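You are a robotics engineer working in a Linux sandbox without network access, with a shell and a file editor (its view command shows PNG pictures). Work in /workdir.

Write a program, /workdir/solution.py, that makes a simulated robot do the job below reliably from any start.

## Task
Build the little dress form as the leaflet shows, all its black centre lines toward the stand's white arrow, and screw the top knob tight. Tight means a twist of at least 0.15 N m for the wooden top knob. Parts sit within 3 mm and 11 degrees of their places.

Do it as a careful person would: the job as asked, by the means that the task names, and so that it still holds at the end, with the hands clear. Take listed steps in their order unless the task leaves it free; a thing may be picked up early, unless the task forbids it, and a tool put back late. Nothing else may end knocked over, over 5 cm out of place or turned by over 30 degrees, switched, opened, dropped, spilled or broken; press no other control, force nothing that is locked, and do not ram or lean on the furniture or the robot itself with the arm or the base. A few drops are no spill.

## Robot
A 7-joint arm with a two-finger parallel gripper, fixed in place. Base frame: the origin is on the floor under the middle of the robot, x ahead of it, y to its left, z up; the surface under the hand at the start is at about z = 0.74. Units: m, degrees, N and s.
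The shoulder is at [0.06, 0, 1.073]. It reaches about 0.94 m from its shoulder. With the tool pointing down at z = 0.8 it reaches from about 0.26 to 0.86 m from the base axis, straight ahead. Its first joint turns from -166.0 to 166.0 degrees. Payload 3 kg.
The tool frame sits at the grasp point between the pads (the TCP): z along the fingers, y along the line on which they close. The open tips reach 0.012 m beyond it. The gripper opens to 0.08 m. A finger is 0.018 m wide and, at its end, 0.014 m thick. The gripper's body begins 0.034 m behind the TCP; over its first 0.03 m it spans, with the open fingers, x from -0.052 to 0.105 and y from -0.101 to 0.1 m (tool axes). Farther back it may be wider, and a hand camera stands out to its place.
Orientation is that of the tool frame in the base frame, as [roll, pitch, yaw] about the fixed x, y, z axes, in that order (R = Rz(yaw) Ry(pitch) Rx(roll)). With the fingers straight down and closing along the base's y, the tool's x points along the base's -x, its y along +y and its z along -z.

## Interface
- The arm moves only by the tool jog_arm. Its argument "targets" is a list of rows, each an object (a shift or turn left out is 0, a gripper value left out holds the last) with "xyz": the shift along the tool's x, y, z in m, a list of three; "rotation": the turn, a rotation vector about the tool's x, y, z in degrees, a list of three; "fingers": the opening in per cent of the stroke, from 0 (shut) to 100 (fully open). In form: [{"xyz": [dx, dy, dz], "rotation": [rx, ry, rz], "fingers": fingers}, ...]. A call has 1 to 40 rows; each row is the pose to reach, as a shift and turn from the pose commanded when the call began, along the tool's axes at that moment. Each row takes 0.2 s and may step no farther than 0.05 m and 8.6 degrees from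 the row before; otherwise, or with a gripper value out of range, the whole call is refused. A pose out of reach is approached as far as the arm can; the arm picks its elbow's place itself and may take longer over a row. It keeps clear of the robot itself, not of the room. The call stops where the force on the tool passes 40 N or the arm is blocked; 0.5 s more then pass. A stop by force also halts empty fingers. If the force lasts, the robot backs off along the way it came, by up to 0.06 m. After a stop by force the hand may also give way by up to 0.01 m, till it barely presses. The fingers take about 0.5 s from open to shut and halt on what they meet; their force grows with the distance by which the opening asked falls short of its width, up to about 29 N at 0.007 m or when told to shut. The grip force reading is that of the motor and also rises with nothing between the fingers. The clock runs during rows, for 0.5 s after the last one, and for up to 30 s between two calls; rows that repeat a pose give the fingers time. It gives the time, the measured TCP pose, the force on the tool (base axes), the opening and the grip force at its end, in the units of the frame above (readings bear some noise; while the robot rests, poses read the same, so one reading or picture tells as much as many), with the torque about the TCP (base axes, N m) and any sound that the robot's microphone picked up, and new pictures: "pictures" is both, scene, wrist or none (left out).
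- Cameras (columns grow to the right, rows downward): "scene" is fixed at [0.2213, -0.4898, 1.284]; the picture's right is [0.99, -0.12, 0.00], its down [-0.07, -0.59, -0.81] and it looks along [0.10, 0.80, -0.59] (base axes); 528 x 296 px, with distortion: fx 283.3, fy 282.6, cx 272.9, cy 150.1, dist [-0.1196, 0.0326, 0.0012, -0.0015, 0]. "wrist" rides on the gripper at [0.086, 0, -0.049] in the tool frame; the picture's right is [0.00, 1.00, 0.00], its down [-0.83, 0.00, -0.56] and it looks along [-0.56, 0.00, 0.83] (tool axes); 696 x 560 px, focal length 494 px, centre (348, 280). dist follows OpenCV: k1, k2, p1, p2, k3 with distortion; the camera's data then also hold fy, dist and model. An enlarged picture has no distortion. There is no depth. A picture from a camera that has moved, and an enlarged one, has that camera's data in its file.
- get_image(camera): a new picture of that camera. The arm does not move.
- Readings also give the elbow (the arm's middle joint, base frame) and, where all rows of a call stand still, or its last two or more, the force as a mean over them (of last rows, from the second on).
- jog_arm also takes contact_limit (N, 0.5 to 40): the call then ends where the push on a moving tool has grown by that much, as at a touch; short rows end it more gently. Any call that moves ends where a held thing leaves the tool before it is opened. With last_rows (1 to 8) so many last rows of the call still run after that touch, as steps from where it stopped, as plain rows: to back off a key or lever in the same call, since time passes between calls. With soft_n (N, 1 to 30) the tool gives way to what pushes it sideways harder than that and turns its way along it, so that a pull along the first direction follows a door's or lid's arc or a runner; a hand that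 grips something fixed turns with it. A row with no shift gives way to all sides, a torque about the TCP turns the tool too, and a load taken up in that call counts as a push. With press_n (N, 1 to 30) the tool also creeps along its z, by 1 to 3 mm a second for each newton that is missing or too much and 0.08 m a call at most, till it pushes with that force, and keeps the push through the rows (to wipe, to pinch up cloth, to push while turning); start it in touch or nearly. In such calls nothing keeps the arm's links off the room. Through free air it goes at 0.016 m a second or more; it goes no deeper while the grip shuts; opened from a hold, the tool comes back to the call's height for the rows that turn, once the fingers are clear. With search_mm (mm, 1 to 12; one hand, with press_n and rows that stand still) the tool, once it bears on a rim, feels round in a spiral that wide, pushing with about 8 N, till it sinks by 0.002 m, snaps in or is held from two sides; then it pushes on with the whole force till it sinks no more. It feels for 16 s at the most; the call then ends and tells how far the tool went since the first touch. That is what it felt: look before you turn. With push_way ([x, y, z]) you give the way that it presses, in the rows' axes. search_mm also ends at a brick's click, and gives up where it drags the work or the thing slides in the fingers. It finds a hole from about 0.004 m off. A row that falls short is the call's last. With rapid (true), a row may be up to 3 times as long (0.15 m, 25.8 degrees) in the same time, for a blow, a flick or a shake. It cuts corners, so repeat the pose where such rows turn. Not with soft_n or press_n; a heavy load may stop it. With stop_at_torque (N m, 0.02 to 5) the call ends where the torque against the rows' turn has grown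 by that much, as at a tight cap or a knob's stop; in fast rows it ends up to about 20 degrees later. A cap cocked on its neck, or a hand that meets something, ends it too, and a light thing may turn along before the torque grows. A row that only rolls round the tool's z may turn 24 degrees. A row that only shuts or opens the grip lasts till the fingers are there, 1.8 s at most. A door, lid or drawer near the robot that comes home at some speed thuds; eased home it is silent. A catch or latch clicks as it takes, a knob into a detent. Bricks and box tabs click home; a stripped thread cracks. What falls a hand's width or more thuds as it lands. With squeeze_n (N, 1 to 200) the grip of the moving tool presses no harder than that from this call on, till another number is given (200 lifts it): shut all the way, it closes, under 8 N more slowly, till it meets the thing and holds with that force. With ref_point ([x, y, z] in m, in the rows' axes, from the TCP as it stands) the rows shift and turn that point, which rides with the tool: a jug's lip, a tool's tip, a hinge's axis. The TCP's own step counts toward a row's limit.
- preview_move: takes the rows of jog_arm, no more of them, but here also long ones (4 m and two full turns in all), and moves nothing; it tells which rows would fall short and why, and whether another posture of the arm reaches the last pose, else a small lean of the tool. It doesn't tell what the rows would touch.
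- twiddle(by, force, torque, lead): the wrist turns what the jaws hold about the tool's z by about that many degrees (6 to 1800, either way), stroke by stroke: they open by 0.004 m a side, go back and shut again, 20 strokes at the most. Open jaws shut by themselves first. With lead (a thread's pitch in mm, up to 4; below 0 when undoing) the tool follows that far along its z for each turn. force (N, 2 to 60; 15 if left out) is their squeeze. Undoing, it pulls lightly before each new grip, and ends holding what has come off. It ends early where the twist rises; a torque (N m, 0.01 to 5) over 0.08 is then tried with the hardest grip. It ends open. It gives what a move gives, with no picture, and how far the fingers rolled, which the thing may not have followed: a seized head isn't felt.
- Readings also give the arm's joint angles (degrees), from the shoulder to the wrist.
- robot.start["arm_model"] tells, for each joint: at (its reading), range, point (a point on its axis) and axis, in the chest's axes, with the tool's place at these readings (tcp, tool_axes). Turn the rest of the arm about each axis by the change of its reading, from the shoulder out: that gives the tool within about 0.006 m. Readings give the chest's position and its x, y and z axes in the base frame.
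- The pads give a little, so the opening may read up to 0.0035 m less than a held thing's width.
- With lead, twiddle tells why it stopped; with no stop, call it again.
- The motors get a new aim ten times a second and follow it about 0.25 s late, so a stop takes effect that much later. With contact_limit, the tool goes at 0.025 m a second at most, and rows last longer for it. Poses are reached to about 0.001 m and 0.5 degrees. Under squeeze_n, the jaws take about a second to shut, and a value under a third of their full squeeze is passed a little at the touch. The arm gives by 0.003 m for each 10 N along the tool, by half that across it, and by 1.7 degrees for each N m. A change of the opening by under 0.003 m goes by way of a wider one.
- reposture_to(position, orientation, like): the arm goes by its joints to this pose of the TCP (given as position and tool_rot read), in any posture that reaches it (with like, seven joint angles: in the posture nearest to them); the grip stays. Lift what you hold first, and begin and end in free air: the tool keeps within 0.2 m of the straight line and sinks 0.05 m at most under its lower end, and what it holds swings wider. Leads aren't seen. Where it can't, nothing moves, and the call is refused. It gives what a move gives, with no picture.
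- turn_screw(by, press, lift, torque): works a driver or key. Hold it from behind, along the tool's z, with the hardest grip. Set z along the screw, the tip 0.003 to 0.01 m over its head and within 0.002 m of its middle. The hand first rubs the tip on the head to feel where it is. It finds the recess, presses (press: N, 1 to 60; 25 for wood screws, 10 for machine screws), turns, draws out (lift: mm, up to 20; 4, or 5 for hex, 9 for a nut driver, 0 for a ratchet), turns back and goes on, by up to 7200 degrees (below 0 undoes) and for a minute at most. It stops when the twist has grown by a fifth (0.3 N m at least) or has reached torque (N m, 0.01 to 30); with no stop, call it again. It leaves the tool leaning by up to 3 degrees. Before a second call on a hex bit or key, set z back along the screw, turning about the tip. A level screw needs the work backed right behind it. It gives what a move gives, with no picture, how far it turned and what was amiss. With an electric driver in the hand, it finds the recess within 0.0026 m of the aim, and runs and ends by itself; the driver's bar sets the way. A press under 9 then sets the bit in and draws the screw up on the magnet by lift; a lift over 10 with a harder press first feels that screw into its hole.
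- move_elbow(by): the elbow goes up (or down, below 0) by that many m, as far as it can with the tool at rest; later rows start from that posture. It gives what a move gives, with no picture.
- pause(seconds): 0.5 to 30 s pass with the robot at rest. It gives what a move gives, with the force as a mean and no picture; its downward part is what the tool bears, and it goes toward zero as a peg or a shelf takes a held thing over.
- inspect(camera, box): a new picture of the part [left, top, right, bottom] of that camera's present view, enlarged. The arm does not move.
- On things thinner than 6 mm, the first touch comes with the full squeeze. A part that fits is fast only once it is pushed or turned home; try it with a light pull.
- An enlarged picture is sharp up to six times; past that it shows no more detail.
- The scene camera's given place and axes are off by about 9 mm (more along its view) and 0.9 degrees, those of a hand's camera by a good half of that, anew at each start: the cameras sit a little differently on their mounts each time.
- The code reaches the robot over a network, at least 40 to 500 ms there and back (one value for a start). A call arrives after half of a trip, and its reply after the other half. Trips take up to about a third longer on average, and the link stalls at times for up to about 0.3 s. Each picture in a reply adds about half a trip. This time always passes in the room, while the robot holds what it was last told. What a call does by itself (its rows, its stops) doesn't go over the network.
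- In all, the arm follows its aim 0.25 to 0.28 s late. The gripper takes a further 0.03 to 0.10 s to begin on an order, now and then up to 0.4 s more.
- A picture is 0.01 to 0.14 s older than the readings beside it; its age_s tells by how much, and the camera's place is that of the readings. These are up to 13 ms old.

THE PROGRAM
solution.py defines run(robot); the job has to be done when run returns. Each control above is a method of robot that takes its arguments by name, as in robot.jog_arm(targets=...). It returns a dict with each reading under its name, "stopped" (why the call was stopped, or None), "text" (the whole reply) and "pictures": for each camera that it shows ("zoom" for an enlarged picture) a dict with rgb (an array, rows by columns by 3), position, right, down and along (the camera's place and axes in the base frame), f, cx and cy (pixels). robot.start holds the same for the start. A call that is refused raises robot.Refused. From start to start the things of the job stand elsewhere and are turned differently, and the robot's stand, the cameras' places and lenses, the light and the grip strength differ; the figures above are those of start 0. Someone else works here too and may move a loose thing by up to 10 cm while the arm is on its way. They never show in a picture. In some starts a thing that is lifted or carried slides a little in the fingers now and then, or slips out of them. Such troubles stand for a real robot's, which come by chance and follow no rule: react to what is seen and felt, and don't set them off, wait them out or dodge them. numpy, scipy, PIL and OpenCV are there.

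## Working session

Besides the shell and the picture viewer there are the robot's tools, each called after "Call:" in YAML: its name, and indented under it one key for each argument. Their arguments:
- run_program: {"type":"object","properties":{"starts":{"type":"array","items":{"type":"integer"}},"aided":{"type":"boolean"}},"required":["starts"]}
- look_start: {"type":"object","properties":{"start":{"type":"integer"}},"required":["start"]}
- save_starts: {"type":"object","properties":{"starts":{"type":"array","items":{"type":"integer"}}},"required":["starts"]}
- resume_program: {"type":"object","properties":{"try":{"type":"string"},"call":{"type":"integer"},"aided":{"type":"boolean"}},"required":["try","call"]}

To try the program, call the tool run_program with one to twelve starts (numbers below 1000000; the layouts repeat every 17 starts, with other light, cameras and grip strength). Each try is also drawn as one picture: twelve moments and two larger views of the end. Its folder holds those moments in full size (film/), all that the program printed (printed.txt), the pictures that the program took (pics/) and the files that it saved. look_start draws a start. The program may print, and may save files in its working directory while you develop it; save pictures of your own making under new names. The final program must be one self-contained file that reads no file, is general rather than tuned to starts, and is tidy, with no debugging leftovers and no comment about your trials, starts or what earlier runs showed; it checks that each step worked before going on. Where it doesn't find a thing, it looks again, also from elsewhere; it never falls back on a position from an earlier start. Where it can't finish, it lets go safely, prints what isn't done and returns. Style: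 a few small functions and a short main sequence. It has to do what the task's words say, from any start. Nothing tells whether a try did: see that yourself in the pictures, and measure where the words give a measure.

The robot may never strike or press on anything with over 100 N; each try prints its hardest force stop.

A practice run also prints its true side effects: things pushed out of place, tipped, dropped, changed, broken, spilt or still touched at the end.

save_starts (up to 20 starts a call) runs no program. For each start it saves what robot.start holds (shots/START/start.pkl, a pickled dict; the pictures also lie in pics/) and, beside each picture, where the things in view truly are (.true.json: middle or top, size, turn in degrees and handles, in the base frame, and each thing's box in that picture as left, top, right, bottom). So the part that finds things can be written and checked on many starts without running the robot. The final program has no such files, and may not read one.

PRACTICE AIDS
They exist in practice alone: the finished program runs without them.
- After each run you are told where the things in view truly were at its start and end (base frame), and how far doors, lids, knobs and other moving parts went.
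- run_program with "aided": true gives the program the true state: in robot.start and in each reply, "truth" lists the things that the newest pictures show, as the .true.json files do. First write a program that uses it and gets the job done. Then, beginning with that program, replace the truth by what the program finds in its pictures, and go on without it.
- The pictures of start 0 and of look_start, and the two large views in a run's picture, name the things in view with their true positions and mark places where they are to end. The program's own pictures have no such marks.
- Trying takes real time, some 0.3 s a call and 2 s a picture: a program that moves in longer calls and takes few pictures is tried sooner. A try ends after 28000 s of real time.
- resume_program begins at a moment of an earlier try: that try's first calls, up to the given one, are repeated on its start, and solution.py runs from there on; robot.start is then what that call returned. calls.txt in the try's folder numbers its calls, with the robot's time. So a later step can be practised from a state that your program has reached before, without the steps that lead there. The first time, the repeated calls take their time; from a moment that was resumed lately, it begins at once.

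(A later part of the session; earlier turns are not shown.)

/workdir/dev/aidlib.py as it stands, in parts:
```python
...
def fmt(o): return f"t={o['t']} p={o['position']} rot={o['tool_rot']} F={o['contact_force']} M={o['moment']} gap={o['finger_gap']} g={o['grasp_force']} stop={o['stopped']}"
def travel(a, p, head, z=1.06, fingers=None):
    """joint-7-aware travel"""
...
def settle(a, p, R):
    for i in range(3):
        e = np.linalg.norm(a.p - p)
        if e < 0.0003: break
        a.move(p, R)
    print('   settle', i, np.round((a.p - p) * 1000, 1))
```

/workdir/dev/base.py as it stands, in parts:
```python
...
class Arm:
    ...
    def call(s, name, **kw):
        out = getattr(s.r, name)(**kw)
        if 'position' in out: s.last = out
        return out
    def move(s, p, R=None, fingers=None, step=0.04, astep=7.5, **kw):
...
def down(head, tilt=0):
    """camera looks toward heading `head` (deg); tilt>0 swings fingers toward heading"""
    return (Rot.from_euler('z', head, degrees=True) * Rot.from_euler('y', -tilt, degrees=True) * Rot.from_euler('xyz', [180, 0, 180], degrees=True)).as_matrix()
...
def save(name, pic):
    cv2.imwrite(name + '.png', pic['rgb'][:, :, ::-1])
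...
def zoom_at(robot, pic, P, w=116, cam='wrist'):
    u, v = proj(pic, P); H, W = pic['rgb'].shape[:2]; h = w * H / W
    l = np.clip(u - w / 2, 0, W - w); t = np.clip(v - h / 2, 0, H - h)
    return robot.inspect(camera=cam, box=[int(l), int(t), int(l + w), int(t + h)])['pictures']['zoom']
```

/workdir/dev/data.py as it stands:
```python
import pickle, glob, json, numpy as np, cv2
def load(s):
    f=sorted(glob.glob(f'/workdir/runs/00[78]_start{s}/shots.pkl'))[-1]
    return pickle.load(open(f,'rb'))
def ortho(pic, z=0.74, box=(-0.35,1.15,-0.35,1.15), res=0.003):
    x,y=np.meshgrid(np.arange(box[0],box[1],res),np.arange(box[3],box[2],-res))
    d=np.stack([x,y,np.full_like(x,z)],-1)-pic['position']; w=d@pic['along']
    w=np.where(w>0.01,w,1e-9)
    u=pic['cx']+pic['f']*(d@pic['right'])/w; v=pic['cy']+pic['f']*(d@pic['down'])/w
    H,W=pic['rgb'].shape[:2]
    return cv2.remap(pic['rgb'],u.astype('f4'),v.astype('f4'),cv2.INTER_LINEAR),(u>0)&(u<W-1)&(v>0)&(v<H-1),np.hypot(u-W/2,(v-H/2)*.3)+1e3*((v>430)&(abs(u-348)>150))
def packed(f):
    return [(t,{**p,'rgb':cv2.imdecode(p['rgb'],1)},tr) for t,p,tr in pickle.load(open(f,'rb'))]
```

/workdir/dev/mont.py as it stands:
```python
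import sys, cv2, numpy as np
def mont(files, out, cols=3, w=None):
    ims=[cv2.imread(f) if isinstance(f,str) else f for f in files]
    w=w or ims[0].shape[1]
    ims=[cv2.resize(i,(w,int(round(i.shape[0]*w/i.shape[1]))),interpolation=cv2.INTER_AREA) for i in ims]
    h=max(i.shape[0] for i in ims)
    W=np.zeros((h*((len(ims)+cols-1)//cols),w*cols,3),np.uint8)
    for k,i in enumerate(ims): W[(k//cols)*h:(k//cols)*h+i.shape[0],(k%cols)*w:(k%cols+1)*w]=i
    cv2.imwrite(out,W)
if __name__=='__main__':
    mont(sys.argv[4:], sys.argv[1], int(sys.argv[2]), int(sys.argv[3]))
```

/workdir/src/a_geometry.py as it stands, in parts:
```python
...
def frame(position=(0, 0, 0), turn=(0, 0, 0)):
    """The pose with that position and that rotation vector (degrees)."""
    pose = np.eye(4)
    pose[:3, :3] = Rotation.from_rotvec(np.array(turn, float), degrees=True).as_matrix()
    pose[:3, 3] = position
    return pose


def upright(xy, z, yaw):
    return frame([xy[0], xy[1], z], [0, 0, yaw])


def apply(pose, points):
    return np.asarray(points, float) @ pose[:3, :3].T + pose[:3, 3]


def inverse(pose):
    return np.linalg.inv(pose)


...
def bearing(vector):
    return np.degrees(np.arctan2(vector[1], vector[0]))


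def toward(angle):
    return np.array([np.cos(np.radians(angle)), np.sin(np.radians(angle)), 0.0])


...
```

View /workdir/m.png

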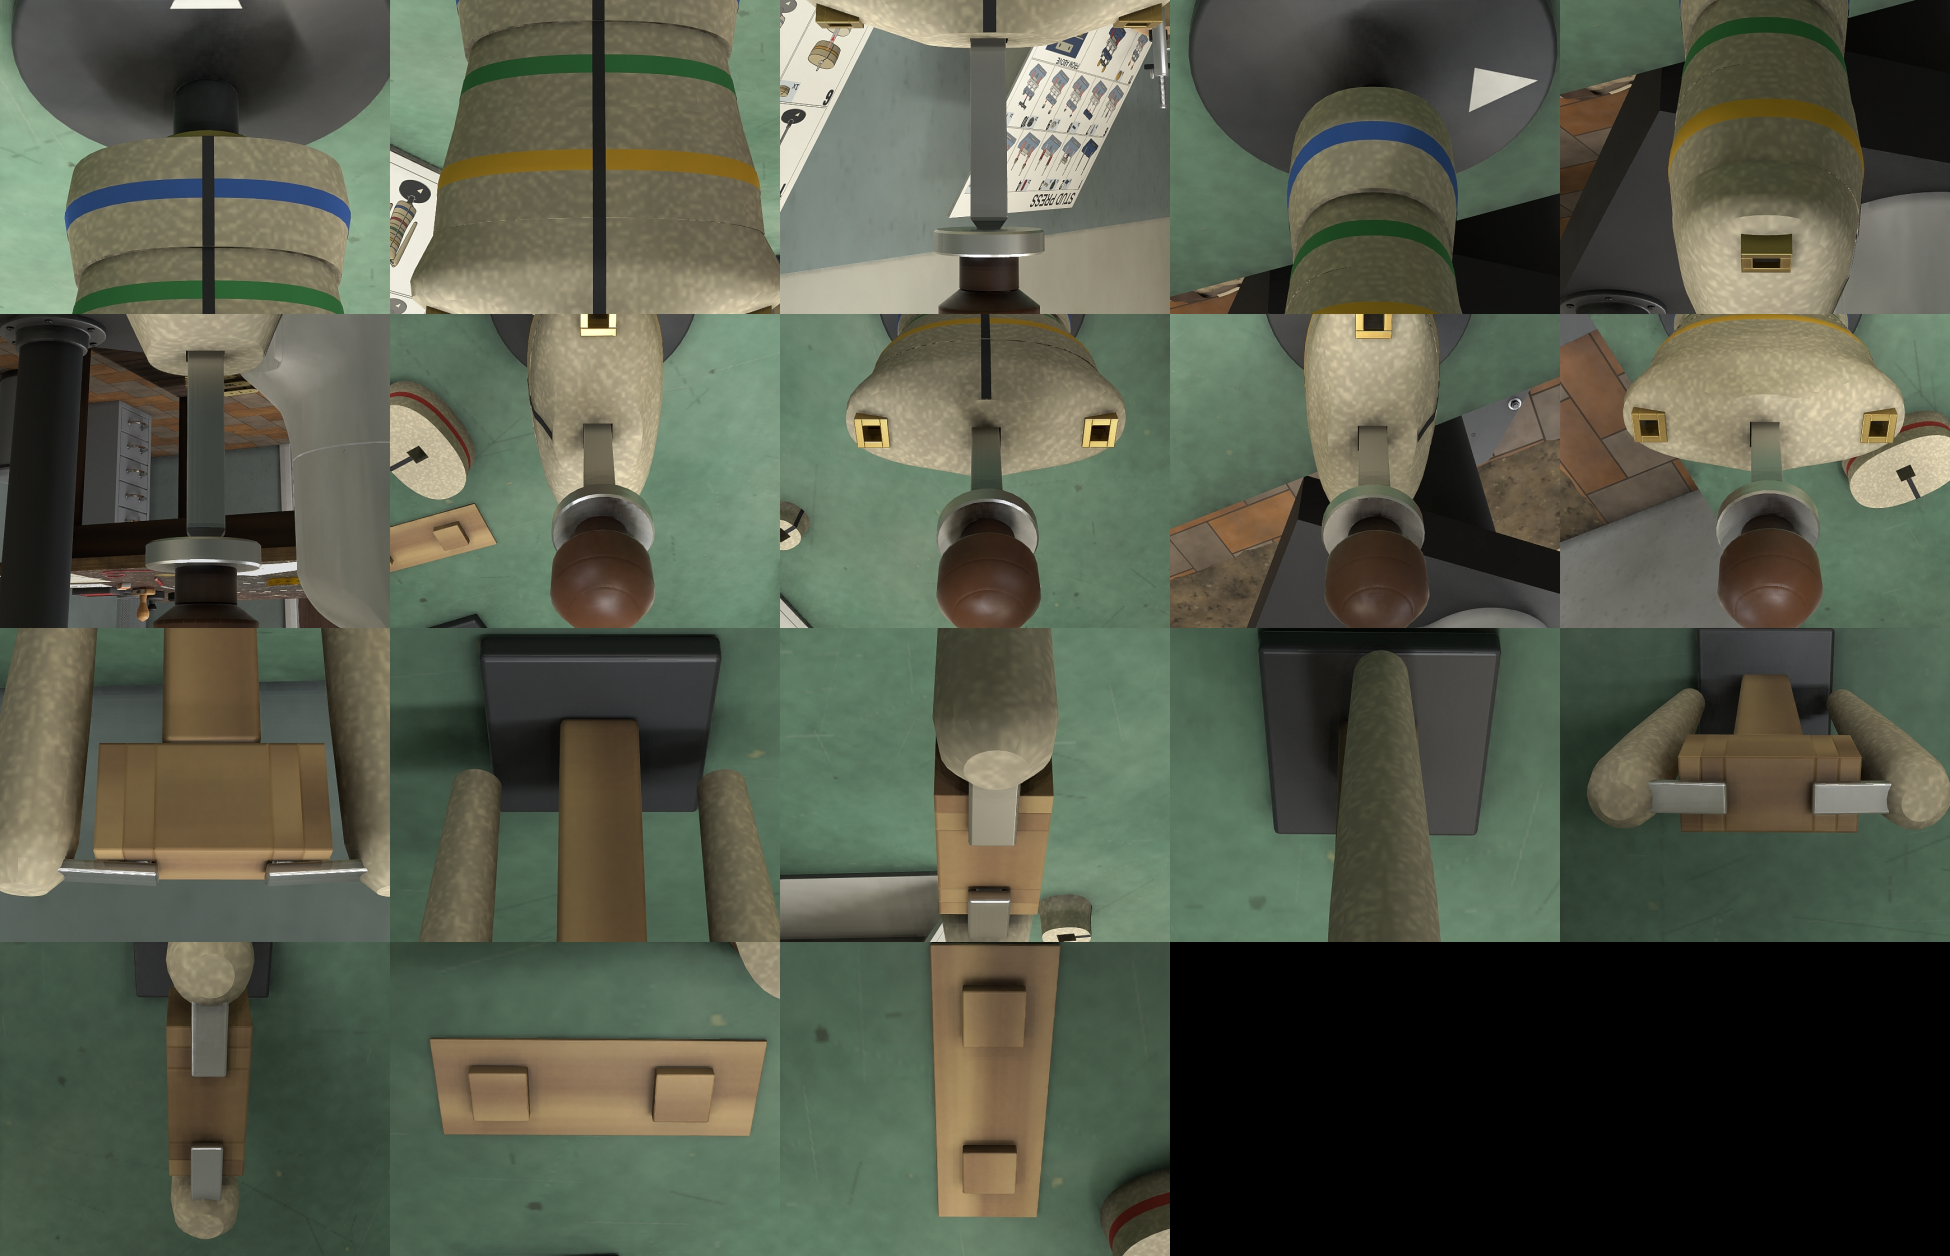

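```bash
cd /workdir && cat > src/b_shapes.py <<'E'


# ---------------------------------------------------------------- what the things look like
# Sizes in mm. A thing's x points to its front, its z up from its foot.

CLOTH, LINEN, BLACK, HOLE = (90, 130, 105), (190, 175, 145), (32, 32, 32), (50, 44, 30)
BRASS, STEEL, IRON, WHITE = (205, 168, 75), (165, 168, 172), (66, 64, 70), (215, 212, 205)
BEECH, WALNUT, POST = (170, 130, 90), (105, 60, 42), (110, 120, 115)
BLUE, RED, GREEN, YELLOW = (60, 100, 195), (185, 48, 48), (50, 125, 62), (200, 145, 40)


def tones(rgb):
    """Brightness and two hue channels, as logarithms: a change of light only shifts them."""
    red, green, blue = np.moveaxis(np.log(np.asarray(rgb, np.float32) + 12), -1, 0)
    return np.stack([(red + green + blue) / 5, 1.4 * (red - green), 0.8 * (blue - green)], -1)


class Shape:
    """A pile of flat coloured plates. Drawn from the lowest up, they hide one another rightly."""

    def __init__(self, plates):
        plates = sorted(plates, key=lambda plate: plate[0])
        self.points = MM * np.vstack([np.column_stack([rim, np.full(len(rim), z)]) for z, rim, _ in plates])
        self.ends = np.cumsum([len(rim) for _, rim, _ in plates])
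        self.paints = [(*tones(colour).tolist(), z * MM) for z, _, colour in plates]
        self.middle = (self.points.min(0) + self.points.max(0)) / 2


def oval(a, b, power=2.0):
    rays = np.array([toward(angle)[:2] for angle in range(0, 360, 10)])
    return np.sign(rays) * abs(rays) ** (2 / power) * [a, b]


def oblong(a, b):
    return np.array([[a, b], [-a, b], [-a, -b], [a, -b]], float)


def loft(profile, rim, colour, at=(0, 0)):
    """Plates through rows of (height, half depth, half width); steep walls get less light."""
    heights, depths, widths = np.array(profile, float).T
    z = np.linspace(heights[0], heights[-1], int(np.ptp(heights) / 0.75) + 2)
    a, b = np.interp(z, heights, depths), np.interp(z, heights, widths)
    light = 0.66 + 0.34 * np.sin(np.arctan(-np.gradient((a + b) / 2, z)))
    light[-1] = 1
    return [(z[i], rim(a[i], b[i]) + at, light[i] * np.array(colour)) for i in range(len(z))]


def block(a, b, low, high, colour, at=(0, 0)):
    return loft([(low, a, b), (high, a, b)], oblong, colour, at)


def turned(profile, colour, at=(0, 0)):
    return loft([(z, radius, radius) for z, radius in profile], oval, colour, at)


def lifted(plates, height, at=(0, 0)):
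    return [(z + height, rim + at, colour) for z, rim, colour in plates]


def section(profile, band=None, line_on_top=True):
    """A linen slice of the body, with its band, its black centre line and its square hole."""
    top, plates = profile[-1][0], []
    for z, rim, colour in loft(profile, lambda a, b: oval(a, b, 2.5), LINEN):
        if band and abs(z - top / 2) < 2.6:
            colour = colour / LINEN * band
        front = rim[:, 0].max()
        back = 5.5 if line_on_top else front - (3 if z < top else 0)
        plates += [(z, rim, colour), (z, oblong((front - back) / 2, 1.6) + [(front + back) / 2, 0], BLACK)]
    return plates + [(top, oblong(5.5, 5.5), HOLE)]


def ring(radius, bore, colour):
    return turned([(0, radius), (6, radius)], colour) + [(6, oval(bore, bore), (95, 70, 45))]


def socket(side):
    at = (0, side * SOCKET[1] / MM)
    top = SOCKET[2] / MM
    return block(6, 6, top - 6, top, BRASS, at) + [(top, oblong(3.4, 3.4) + at, HOLE)]


SOCKET = MM * np.array([0, 44, 25])
PLATES = {
    'brass ring': ring(22.5, 7.5, BRASS),
    'hip': section([(0, 26, 43), (18, 28, 46), (36, 25.5, 42)], BLUE),
    'waist': section([(0, 25.5, 42), (16, 23, 37), (32, 24.5, 40)], RED),
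    'rib': section([(0, 24.5, 40), (14, 26, 42), (28, 27.5, 44.5)], GREEN),
    'chest': section([(0, 27.5, 44.5), (16, 29, 47), (32, 27, 49)], YELLOW),
    'shoulder': section([(0, 27, 49), (12, 25, 55), (20, 21, 51), (30, 16, 18)], line_on_top=False) + socket(1) + socket(-1),
    'neck': section([(0, 16, 17.5), (8, 14.5, 15), (20, 14.5, 14.5)]),
    'steel ring': ring(15, 3.5, STEEL),
    'knob': turned([(0, 8), (8, 8), (8.1, 10), (13, 13.5), (21, 13.5), (28, 9), (31, 3)], WALNUT),
    'arm': turned([(-136, 7.5), (-60, 10), (0, 12), (3, 12), (7, 6)], LINEN, (24, 0))
           + block(10, 4.5, 0, 3, STEEL, (5, 0)) + block(3, 3, -20, -0.1, STEEL),
    'stand': turned([(0, 66), (5, 66), (6, 64), (22, 10), (22.1, 9), (50, 9)], IRON)
             + [(16, np.array([[58, 0], [36, 10], [36, -10]]), WHITE)]
             + loft([(50, 5, 5), (226, 5, 5), (231, 2.5, 2.5)], oblong, POST) + turned([(231, 3), (248, 3), (249, 2)], STEEL),
    'ring rest': block(62.5, 22, 0, 2, BEECH) + block(11, 11, 2, 8, BEECH, (-32, 0)) + block(9, 9, 2, 8, BEECH, (38, 0)),
    'arm rest': block(35, 35, 0, 10, IRON) + block(12, 12, 10, 136, BEECH) + block(26, 13, 136, 160, BEECH),
}
SHAPES = {name: Shape(plates) for name, plates in PLATES.items()}
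E
cat > src/c_vision.py <<'E'


# ---------------------------------------------------------------- fitting shapes to pictures

@dataclass
class View:
    """A picture in tones, where it shows something (`seen`), and the camera that took it."""
    image: np.ndarray
    seen: np.ndarray
    camera: np.ndarray
    focal: float
    centre: np.ndarray

    def pixels(self, points):
        local = (points - self.camera[:3, 3]) @ self.camera[:3, :3]
        return self.centre + self.focal * local[..., :2] / np.maximum(local[..., 2:], 0.005)

    def shows(self, points):
        return sample(self.seen, self.pixels(np.atleast_2d(points))[None])[0] > 0

    def window(self, points, grain, margin):
        """The part of the picture around the points, with pixels no finer than `grain` there."""
        native = np.median(np.linalg.norm(points - self.camera[:3, 3], axis=1)) / self.focal
        scale = min(1.0, native / grain)
        spots = self.pixels(points)
        low = np.maximum(spots.min(0) - margin / scale, 0).astype(int)
        high = np.minimum(spots.max(0) + margin / scale, self.seen.shape[::-1]).astype(int)
        if min(high - low) * scale < 8:
            return None
        image, seen = (cv2.resize(layer[low[1]:high[1], low[0]:high[0]], None, fx=scale, fy=scale,
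                                  interpolation=cv2.INTER_AREA) for layer in (self.image, self.seen))
        return View(image, seen, self.camera, self.focal * scale, (self.centre - low + 0.5) * scale - 0.5)


def sample(image, spots):
    return cv2.remap(image, spots.astype(np.float32), None, cv2.INTER_LINEAR)


def draw(shape, pose, view, fine=3):
    """The tones of the shape on the cloth as the view would show it, and the height of each pixel."""
    rows, columns = view.seen.shape
    canvas = np.empty((rows * fine, columns * fine, 4), np.float32)
    canvas[:] = (*tones(CLOTH), -1)
    corners = np.round(((view.pixels(apply(pose, shape.points)) + 0.5) * fine - 0.5) * 16).astype(np.int32)
    for rim, paint in zip(np.split(corners, shape.ends[:-1]), shape.paints):
        cv2.fillConvexPoly(canvas, rim, paint, shift=4)
    heights = cv2.dilate(canvas[..., 3], np.ones((2 * fine + 1,) * 2))[fine // 2::fine, fine // 2::fine]
    return cv2.resize(canvas[..., :3], (columns, rows), interpolation=cv2.INTER_AREA), heights


@dataclass
class Edges:
    """Points on a shape's edges, and the lines of a view on which they were found."""
    view: View
    points: np.ndarray
    normals: np.ndarray
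    found: np.ndarray
    weights: np.ndarray
    agreement: np.ndarray

    def misses(self, pose):
        return self.weights * np.sum((self.view.pixels(apply(pose, self.points)) - self.found) * self.normals, 1)


def outline(drawn, usable):
    """Pixels on the sharp edges of a drawing, and the direction across each."""
    smooth = cv2.GaussianBlur(drawn, (0, 0), 0.8)
    dy, dx = np.gradient(smooth, axis=(0, 1))
    xx, xy, yy = (dx * dx).sum(2), (dx * dy).sum(2), (dy * dy).sum(2)
    strength = np.hypot(xx - yy, 2 * xy)
    rows, columns = np.nonzero((strength > 0.06 ** 2) & usable)
    angle = np.arctan2(2 * xy, xx - yy)[rows, columns] / 2
    spots, normals = np.column_stack([columns, rows]), np.column_stack([np.cos(angle), np.sin(angle)])
    if not len(spots):
        return spots, normals
    beside = sample(strength, spots[:, None] + [[-1], [1]] * normals[:, None]).max(1)
    crest = strength[rows, columns] >= beside
    return spots[crest], normals[crest]


def match_edges(shape, pose, view, grain, reach):
    """Seeks each drawn edge in the picture, up to `reach` pixels to either side."""
    view = view.window(apply(pose, shape.points), grain, reach + 5)
    if view is None:
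        return None
    drawn, heights = draw(shape, pose, view)
    usable = cv2.erode(view.seen, np.ones((5, 5)), borderValue=0) > 0
    spots, normals = outline(drawn, usable & (heights > -1))
    if len(spots) < 8:
        return None

    def slopes(image, half):
        line = spots[:, None] + np.arange(-half, half + 1)[:, None] * normals[:, None]
        return np.diff(sample(cv2.GaussianBlur(image, (0, 0), 0.7), line), axis=1)

    wanted = slopes(drawn, 2)
    shown = np.lib.stride_tricks.sliding_window_view(slopes(view.image, reach + 2), 4, axis=1)
    overlap = np.einsum('nkc,nsck->ns', wanted, shown) / np.linalg.norm(wanted, axis=(1, 2))[:, None]
    likeness = overlap / np.sqrt((shown ** 2).sum((2, 3)) + 0.06 ** 2)
    shifts, each = np.arange(-reach, reach + 1), np.arange(len(spots))
    best = np.argmax(likeness + 0.15 * np.tanh(2 * overlap) - 0.2 * (shifts / reach) ** 2, 1).clip(1, 2 * reach - 1)
    left, peak, right = (overlap[each, best + k] for k in (-1, 0, 1))
    shift = shifts[best] + np.clip((right - left) / np.maximum(4 * peak - 2 * left - 2 * right, 1e-6), -1, 1)
    camera = inverse(pose) @ view.camera
    rays = np.column_stack([(spots - view.centre) / view.focal, np.ones(len(spots))]) @ camera[:3, :3].T
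    points = camera[:3, 3] + rays * ((heights[spots[:, 1], spots[:, 0]] - camera[2, 3]) / rays[:, 2])[:, None]
    weights = np.clip(2 * likeness[each, best] - 0.8, 0, 1)
    return Edges(view, points, normals, spots + shift[:, None] * normals, weights, likeness[:, reach].clip(0))


def nudged(pose, step):
    return pose @ frame(step[:3] * MM, step[3:])


ON_TABLE = np.array([20, 20, 0, 0, 0, 20])
STAGES = ((1.5 * MM, 5), (0.8 * MM, 4), (0.4 * MM, 3), (0.4 * MM, 2))


def fit(shape, pose, views, play=ON_TABLE, stages=STAGES):
    """Moves a pose till the shape's edges lie on the pictures'. `play`: its freedom in mm and degrees.

    Returns the pose and how well each edge point agrees with the pictures there (0 to 1).
    """
    step, agreement = np.zeros(6), np.zeros(1)
    for grain, reach in stages:
        edges = [e for view in views if (e := match_edges(shape, nudged(pose, step * play), view, grain, reach))]
        if not edges:
            return pose, np.zeros(1)
        agreement = np.concatenate([e.agreement for e in edges])
        step = least_squares(lambda s: np.concatenate([e.misses(nudged(pose, s * play)) for e in edges] + [2 * s]),
                             step, loss='cauchy', f_scale=reach / 4, xtol=1e-4, ftol=1e-4).x
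    return nudged(pose, step * play), agreement
E
cat > dev/core.py <<'E'
import sys, glob, time; sys.path.insert(0,'/workdir/dev')
import types
_m=sys.modules['__main__']
for _f in sorted(glob.glob('/workdir/src/*.py')): exec(compile(open(_f).read(),_f,'exec'),_m.__dict__)
from data import load, pickle, packed
from mont import mont
def mkview(pic, mount=np.eye(4)):
    g=np.eye(4); g[:3,:3]=Rotation.from_matrix(np.column_stack([pic['right'],pic['down'],pic['along']])).as_matrix(); g[:3,3]=pic['position']
    v=View(tones(pic['rgb']),np.ones(pic['rgb'].shape[:2],np.uint8),g@mount,pic['f'],np.array([pic['cx'],pic['cy']])-.5); v.rgb=pic['rgb']; v.given=g
    return v
def rect(v,T,half,res):
    x,y=np.meshgrid(np.arange(-half[0],half[0],res)+res/2,-(np.arange(-half[1],half[1],res)+res/2))
    return cv2.remap(v.rgb,v.pixels(apply(T,np.stack([x,y,0*x],-1))).astype('f4'),None,cv2.INTER_CUBIC)
def grid(im,n):
    im=np.clip(im*(230/np.percentile(im,98)),0,255).astype('u1')[:,:,::-1].copy(); H,W=im.shape[:2]
    for k in range(W//2%n,W,n): im[::4,k]=(255,255,255) if k!=W//2 else (0,0,255)
    for k in range(H//2%n,H,n): im[k,::4]=(255,255,255) if k!=H//2 else (0,0,255)
    return im
def overlay(v,items,size=None,crop=True,up=2):
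    im=np.clip(v.rgb*(230/np.percentile(v.rgb,98)),0,255).astype('u1')[:,:,::-1]; im=cv2.resize(im,None,fx=up,fy=up,interpolation=cv2.INTER_CUBIC); P=[]
    for sh,T in items:
        w=View(None,np.ones((560*up,696*up),'u1'),v.camera,v.focal*up,(v.centre+.5)*up-.5)
        d,h=draw(sh,T,w,1); s,n=outline(d,h>-1)
        if len(s): im[s[::2,1],s[::2,0]]=(255,0,255); P.append(s)
    if crop and P:
        P=np.vstack(P); c=(P.min(0)+P.max(0))//2; r=int(np.ptp(P,axis=0).max()*.55)+10
        im=cv2.getRectSubPix(im,(2*r,2*r),(float(c[0]),float(c[1])))
    return cv2.resize(im,(size,size),interpolation=cv2.INTER_AREA if im.shape[0]>size else cv2.INTER_CUBIC) if size else im
NAMES={'hip section':'hip','waist section':'waist','rib section':'rib','chest section':'chest','shoulder section':'shoulder','neck section':'neck','wooden top knob':'knob','form stand':'stand','brass seat ring':'brass ring','steel neck ring':'steel ring','ring rest':'ring rest','arm rest':'arm rest'}
def true_pose(t):
    return upright(t['centre'],t['foot_top_z'][0],t['yaw']-(0 if 'rest' in t['name'] else 90))
def bundle(items,views,rounds=((1.5e-3,8),(1e-3,6),(.6e-3,4),(.3e-3,3),(.2e-3,3),(.2e-3,2)),play=ON_TABLE,x0=np.zeros(6)):
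    x=np.r_[x0,np.zeros(6*len(items))]
    def st(x):
        M=nudged(np.eye(4),x[:6]); return M,[nudged(T,x[6+6*i:12+6*i]*play/20) for i,(s,T) in enumerate(items)]
    for g,r in rounds:
        M,Ts=st(x)
        for v in views: v.camera=v.given@M
        E=[(i,v,e) for i,(s,_) in enumerate(items) for v in views if (e:=match_edges(s,Ts[i],v,g,r))]
        def res(x):
            M,Ts=st(x); o=[]
            for i,v,e in E: e.view.camera=v.given@M; o.append(e.misses(Ts[i]))
            return np.concatenate(o+[x/10])
        R=least_squares(res,x,loss='cauchy',f_scale=r/4,xtol=1e-4,ftol=1e-4); x=R.x
    M,Ts=st(x)
    for v in views: v.camera=v.given@M
    return x[:6],Ts,[np.concatenate([e.agreement for j,v,e in E if j==i] or [[0]]).mean() for i in range(len(items))]
E
cat > dev/m1.py <<'E'
exec(open('dev/core.py').read())
S=packed('runs/010_start0/shots.pkl'); V=[mkview(p) for t,p,_ in S]
stack=Shape(PLATES['stand']+lifted(PLATES['brass ring'],50)+lifted(PLATES['hip'],56)+lifted(PLATES['rib'],92)+lifted(PLATES['chest'],120)+lifted(PLATES['shoulder'],152)+lifted(PLATES['steel ring'],233)+lifted(PLATES['knob'],239))
items=[(stack,upright([.352,.226],.74,-70)),(SHAPES['waist'],upright([.489,.149],.74,-40)),(SHAPES['neck'],upright([.437,.451],.74,-126)),(SHAPES['arm rest'],upright([.711,.225],.74,-48)),(SHAPES['ring rest'],upright([.597,.161],.74,-52))]
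t=time.time(); x,Ts,a=bundle(items,[v for v,s in zip(V,S) if s[0][-1]!='z' and s[0] not in('front','side')]); print(x.round(2),time.time()-t,np.round(a,2))
for T in Ts: print(T[:3,3].round(4),bearing(T[:,0]).round(1))
pickle.dump((x,Ts),open('dev/s0.pkl','wb'))
for v in V: v.camera=v.given@nudged(np.eye(4),x)
mont([overlay(V[i],[(items[k][0],Ts[k])],480) for i,k in((8,0),(10,0),(12,0),(14,0),(0,0),(4,0),(8,1),(10,2),(16,3),(22,3),(26,4),(28,4))],'m.png',4)
E
python3 dev/m1.py
```

```text
[-3.43 -2.14  7.24  0.27  0.01 -0.13] 11.126535415649414 [0.54 0.61 0.75 0.47 0.65]
[0.3514 0.2268 0.74  ] -70.1
[0.4882 0.1498 0.74  ] -40.6
[0.4356 0.4514 0.74  ] -125.5
[0.7113 0.2256 0.74  ] -48.8
[0.5957 0.1618 0.74  ] -51.6
```

View /workdir/m.png

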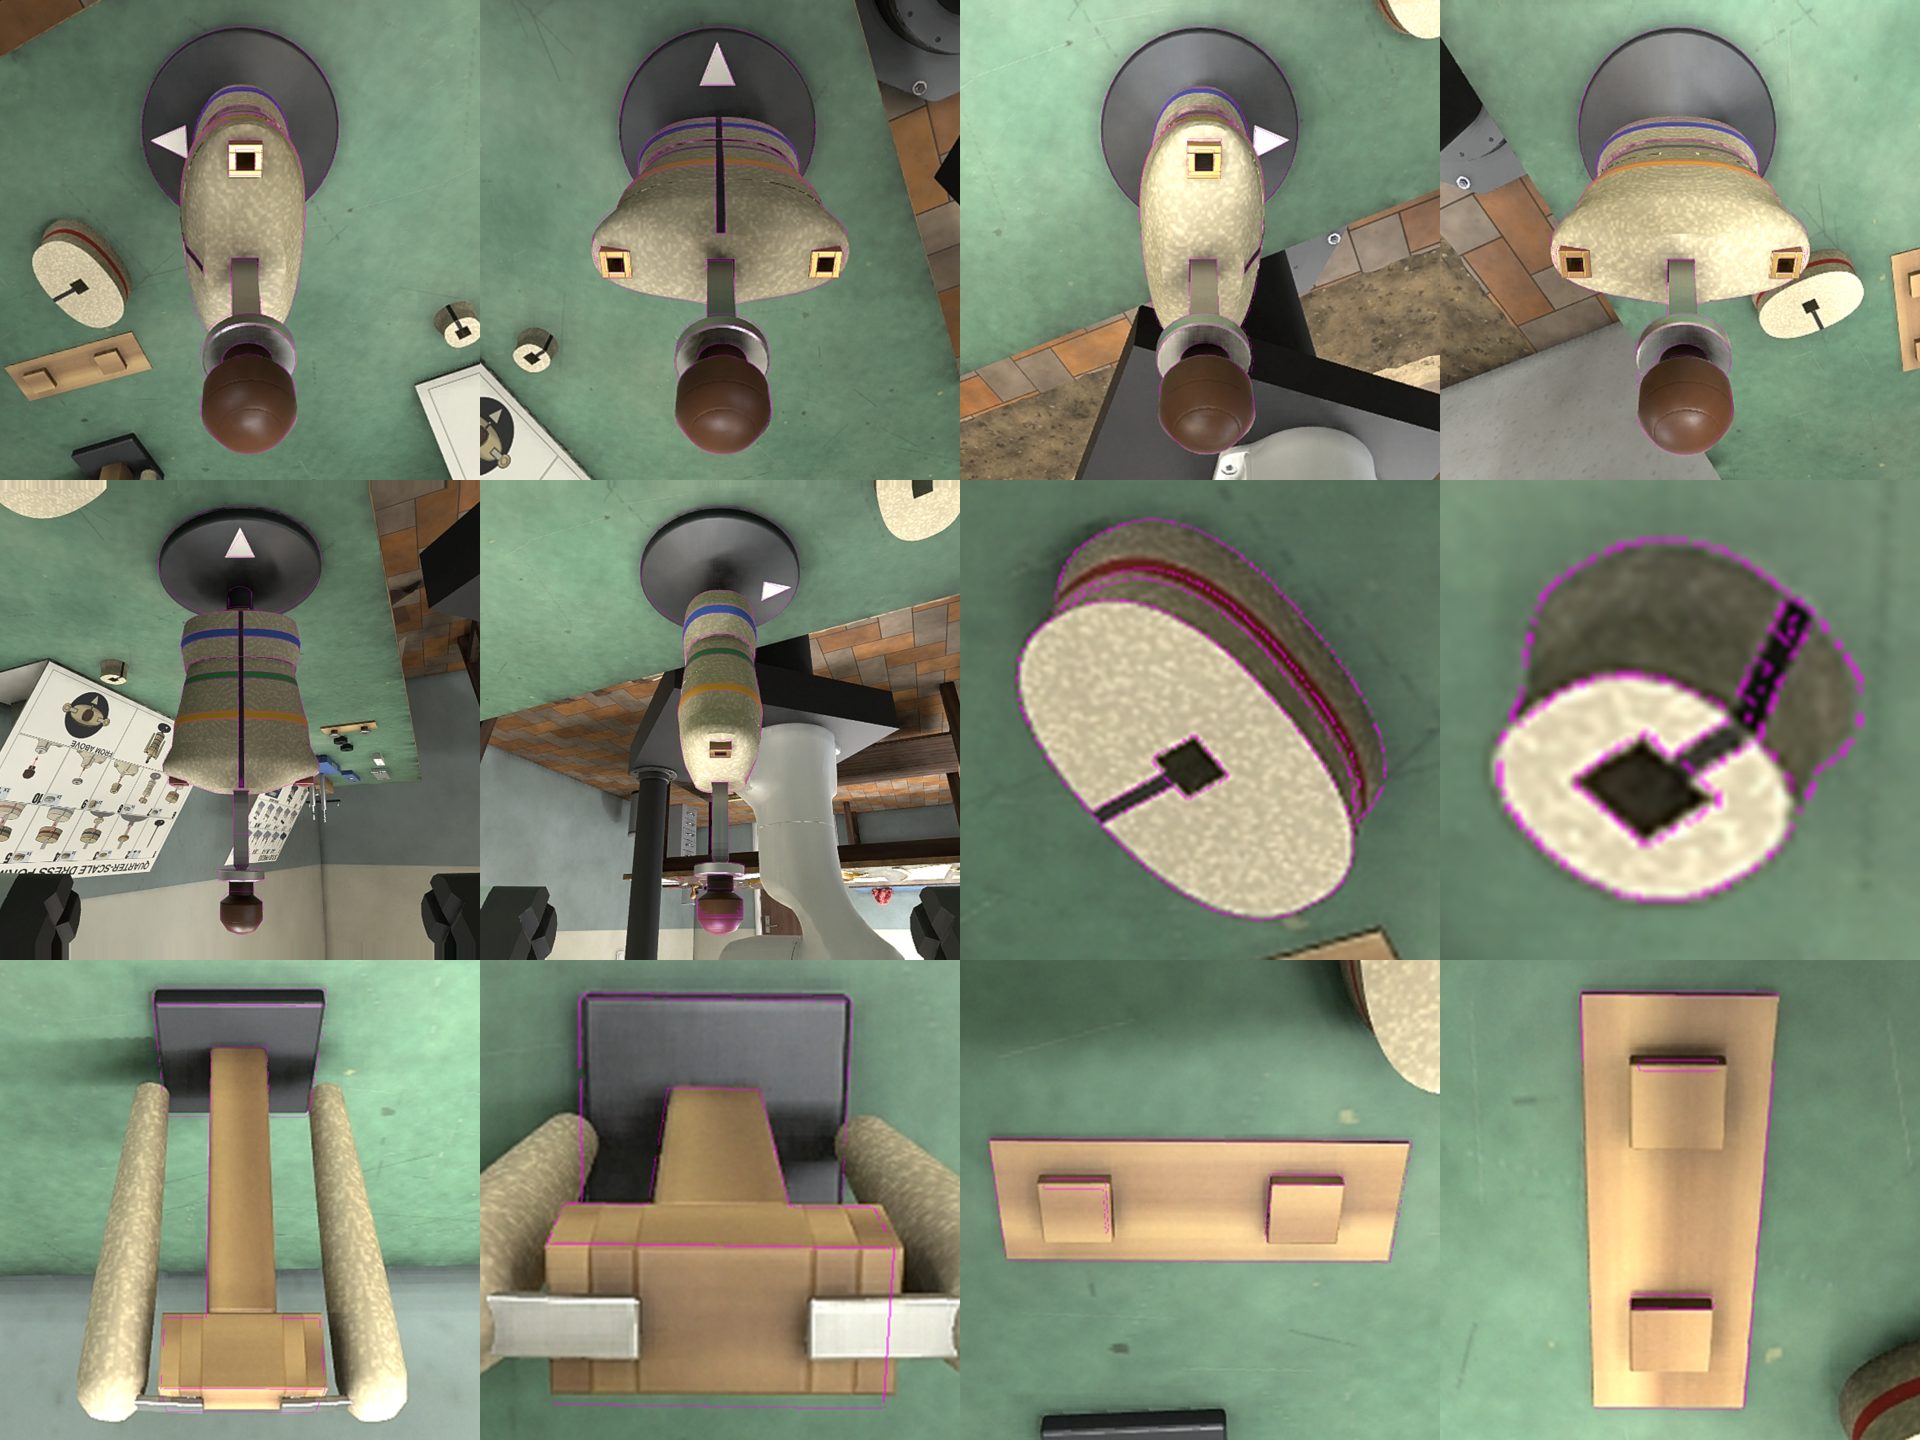

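```bash
cd /workdir && cat > dev/m2.py <<'E'
exec(open('dev/core.py').read())
S=packed('runs/010_start0/shots.pkl'); x,Ts=pickle.load(open('dev/s0.pkl','rb')); V=[mkview(p,nudged(np.eye(4),x)) for t,p,_ in S]
def vert(T,z,side,off=0):  # plane through axis; picture right = +y (side 0) or +x (side 1)
    F=np.eye(4); F[:3,:3]=np.array([[0,0,1],[1,0,0],[0,1,0]]) if side==0 else np.array([[1,0,0],[0,0,-1],[0,1,0]]); F[2,3]=z; F[side,3]=off
    return T@F
def hor(T,z,xy=(0,0)): return T@frame([*xy,z])
H=(.06,.04); r=.0002
ims=[rect(V[11],hor(Ts[0],.177)@frame(turn=[0,0,90]),H,r), rect(V[15],hor(Ts[0],.177)@frame(turn=[0,0,90]),H,r), rect(V[9],hor(Ts[0],.177)@frame(turn=[0,0,90]),H,r),
 rect(V[23],hor(Ts[3],.163),H,r), rect(V[25],hor(Ts[3],.163),H,r), rect(V[17],vert(Ts[3],.14,1),H,r),
 rect(V[18],vert(Ts[3],.04,1),H,r), rect(V[27],hor(Ts[4],.008),H,r), rect(V[29],hor(Ts[4],.008),H,r),
 rect(V[0],vert(Ts[0],.24,0),H,r), rect(V[0],vert(Ts[0],.16,0),H,r), rect(V[0],vert(Ts[0],.08,0),H,r)]
mont([grid(i,50) for i in ims],'m.png',3)
E
python3 dev/m2.py
```

```text
(no output)
```

View /workdir/m.png

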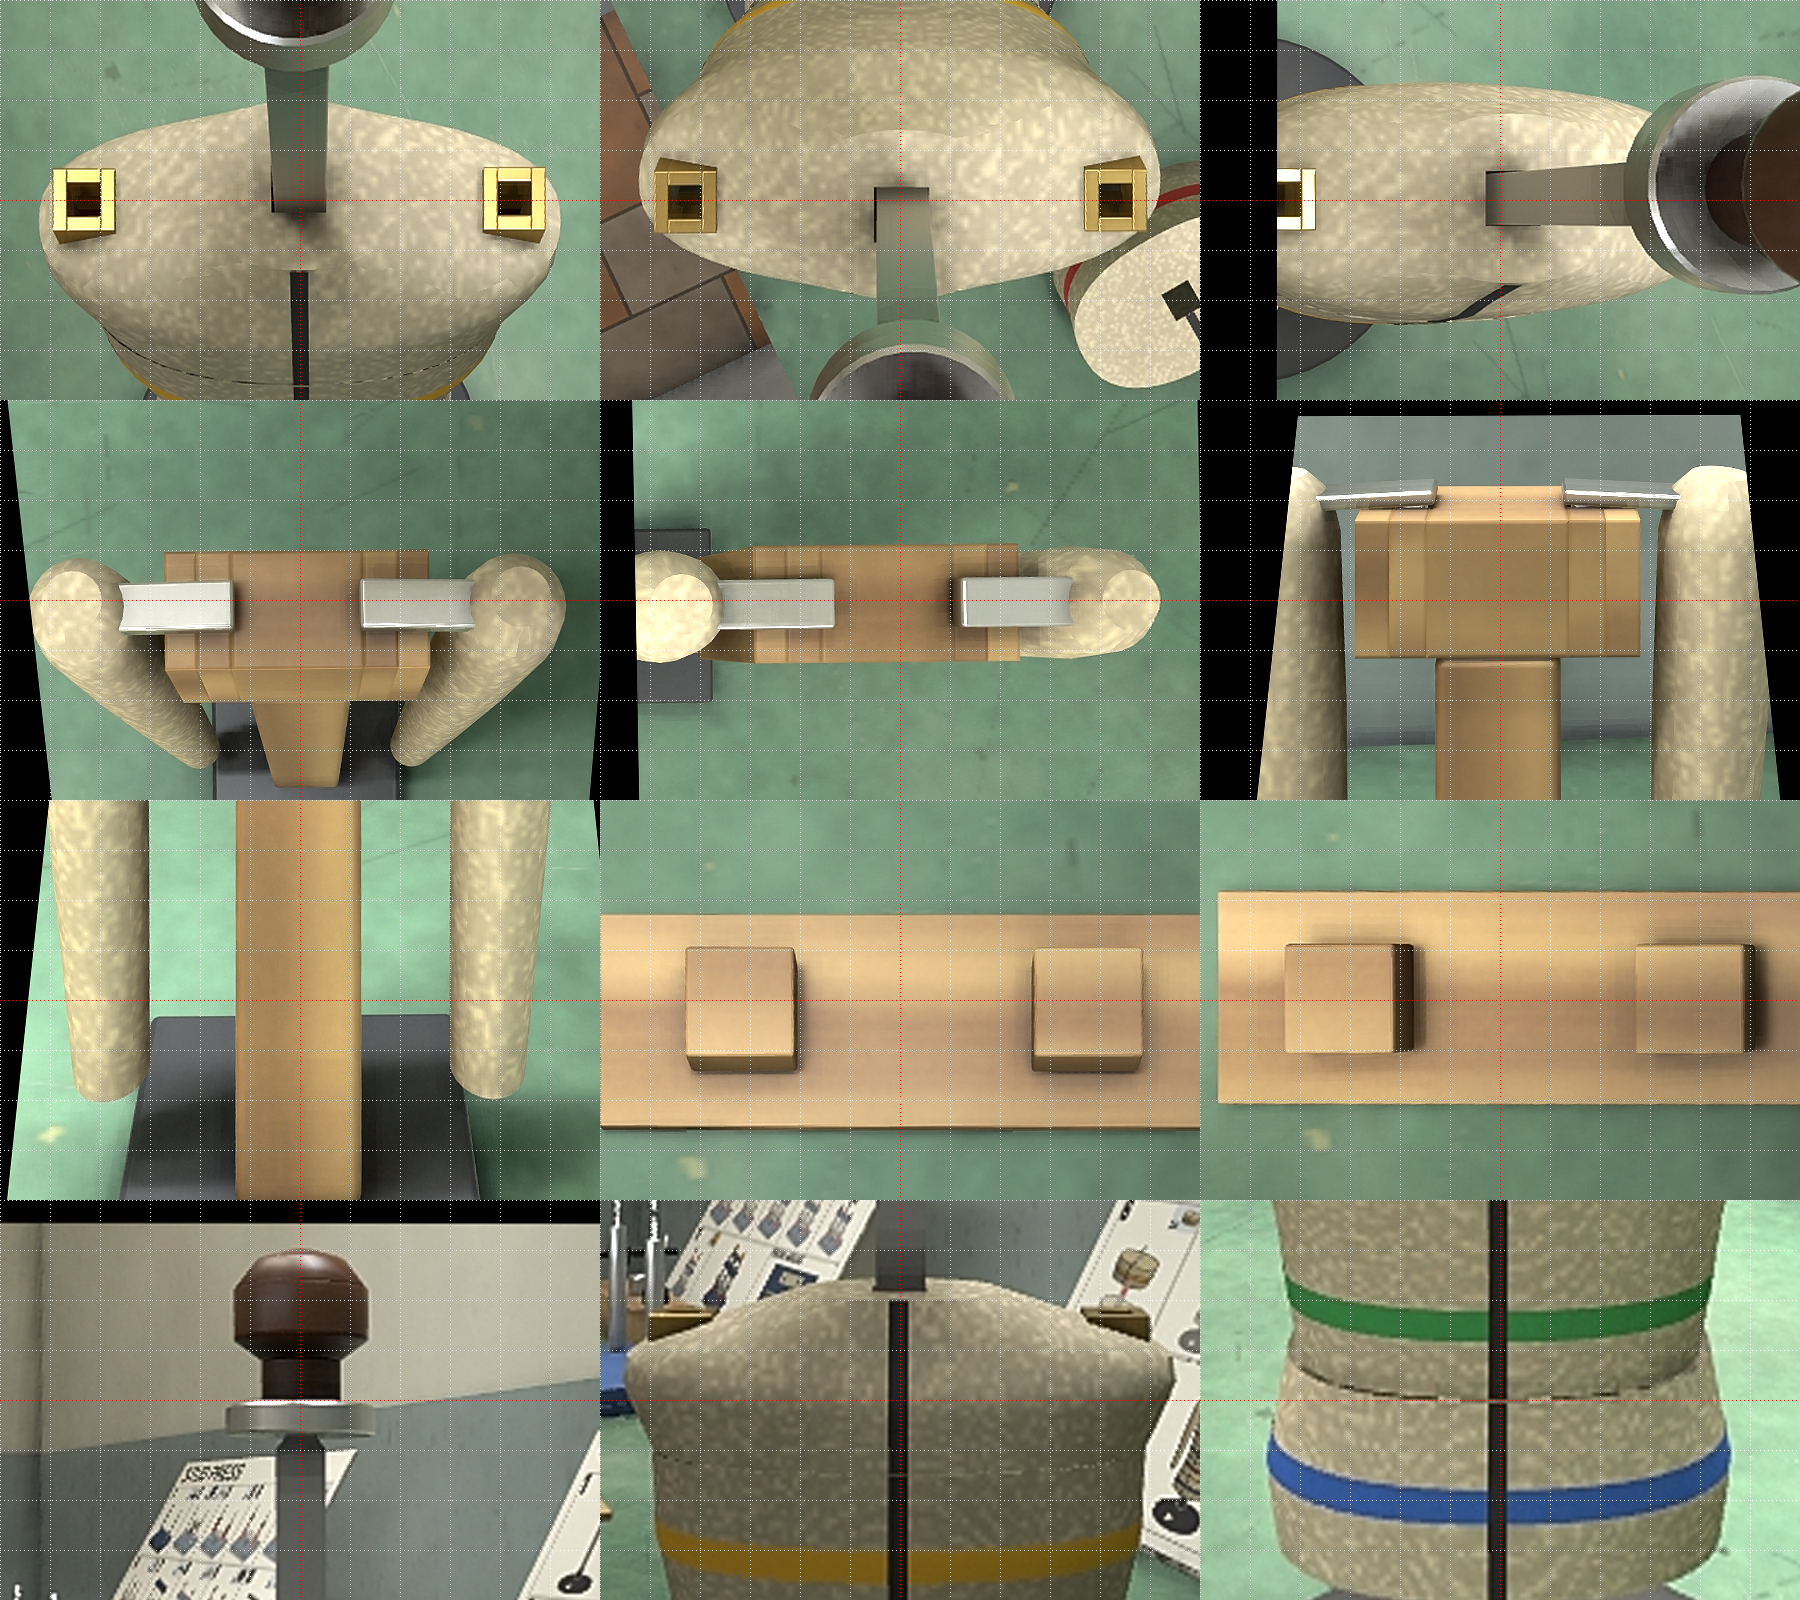

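View /workdir/runs/006_start0/held.png

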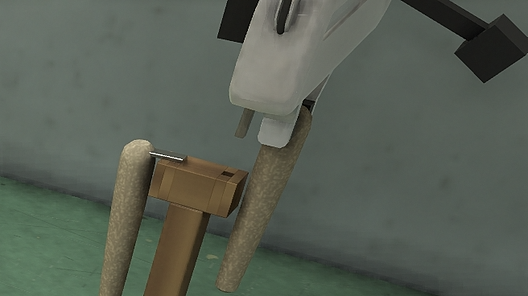

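```bash
cd /workdir && cat > dev/exp6.py <<'E'
def run(robot):
    a = Arm(robot); shots = []
    def shot(tag, zooms=()):
        a.call('jog_arm', targets=[{}] * 4)
        o = robot.get_image(camera='wrist'); shots.append((tag, {**o['pictures']['wrist'], 'reading': a.last}, o['truth']))
        print(tag, [(t['centre'], t['yaw'], t['tilt']) for t in o['truth'] if 'padded' in t['name']])
        for P, w in zooms: shots.append((tag + 'z', zoom_at(robot, o['pictures']['wrist'], P, w), o['truth']))
    A = np.array([.7113, .2256]); h = -48.8; d = np.array([np.cos(np.radians(h)), np.sin(np.radians(h))]); e = np.array([-d[1], d[0]])
    c = A + .0415 * d; R = down(h, 15)
    travel(a, c, h, fingers=60); a.move([*c, .96], R); settle(a, np.array([*c, .96]), R); shot('pre')
    a.move([*c, .895], R, contact_limit=5); settle(a, np.array([*c, .895]), R); shot('at')
    print(fmt(a.call('jog_arm', targets=[dict(fingers=0)]))); shot('grip'); P = a.p.copy()
    print(fmt(a.move(P + [0, 0, .05], R, step=.01))); shot('lift', [(a.p - [*(.025 * d), .006], 300)])
    print(a.call('pause', seconds=3)['text'])
    sc = robot.get_image(camera='scene')['pictures']['scene']; save('held', zoom_at(robot, sc, a.p + [0, 0, -.02], 90, 'scene'))
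    for off, yaw in (((0, 0), 0), ((.001, 0), 0), ((0, .002), 0), ((-.002, .002), 0), ((0, 0), 6), ((0.001, 0.001), 11)):
        Q = Rot.from_euler('z', yaw, degrees=True).as_matrix(); peg = np.array([*(A + .017 * d), 0])
        p = peg + Q @ (P - peg) + [*(off[0] * d + off[1] * e), 0]
        a.move(p + [0, 0, .028], Q @ R); settle(a, p + [0, 0, .028], Q @ R)
        o = a.move(p + [0, 0, -.002], Q @ R, contact_limit=3); print(off, yaw, 'down', round(o['position'][2] - P[2], 4), o['contact_force'], bool(o['stopped']))
        if o['position'][2] - P[2] > .003:
            o = a.call('jog_arm', targets=[{}] * 3, press_n=4, search_mm=4, push_way=list(a.R.T @ [0, 0, -1])); print('  search', np.round((o['position'] - P) * 1000, 1), o['contact_force'], o['stopped'])
        shot('in'); a.move(a.p + [0, 0, .03], step=.01)
    a.move(P + [0, 0, .028], R); settle(a, P + [0, 0, .028], R); a.move(P, R, contact_limit=3)
    a.call('jog_arm', targets=[dict(fingers=60)] * 4); a.move(a.p + [0, 0, .06]); shot('after')
    pickle.dump([(t, {**p, 'rgb': cv2.imencode('.png', p['rgb'])[1]}, tr) for t, p, tr in shots], open('shots.pkl', 'wb'))
E
cat dev/base.py dev/aidlib.py dev/exp6.py > solution.py; tail -1 runs/010_start0/calls.txt
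```

```text
289 717.0 s jog_arm
```

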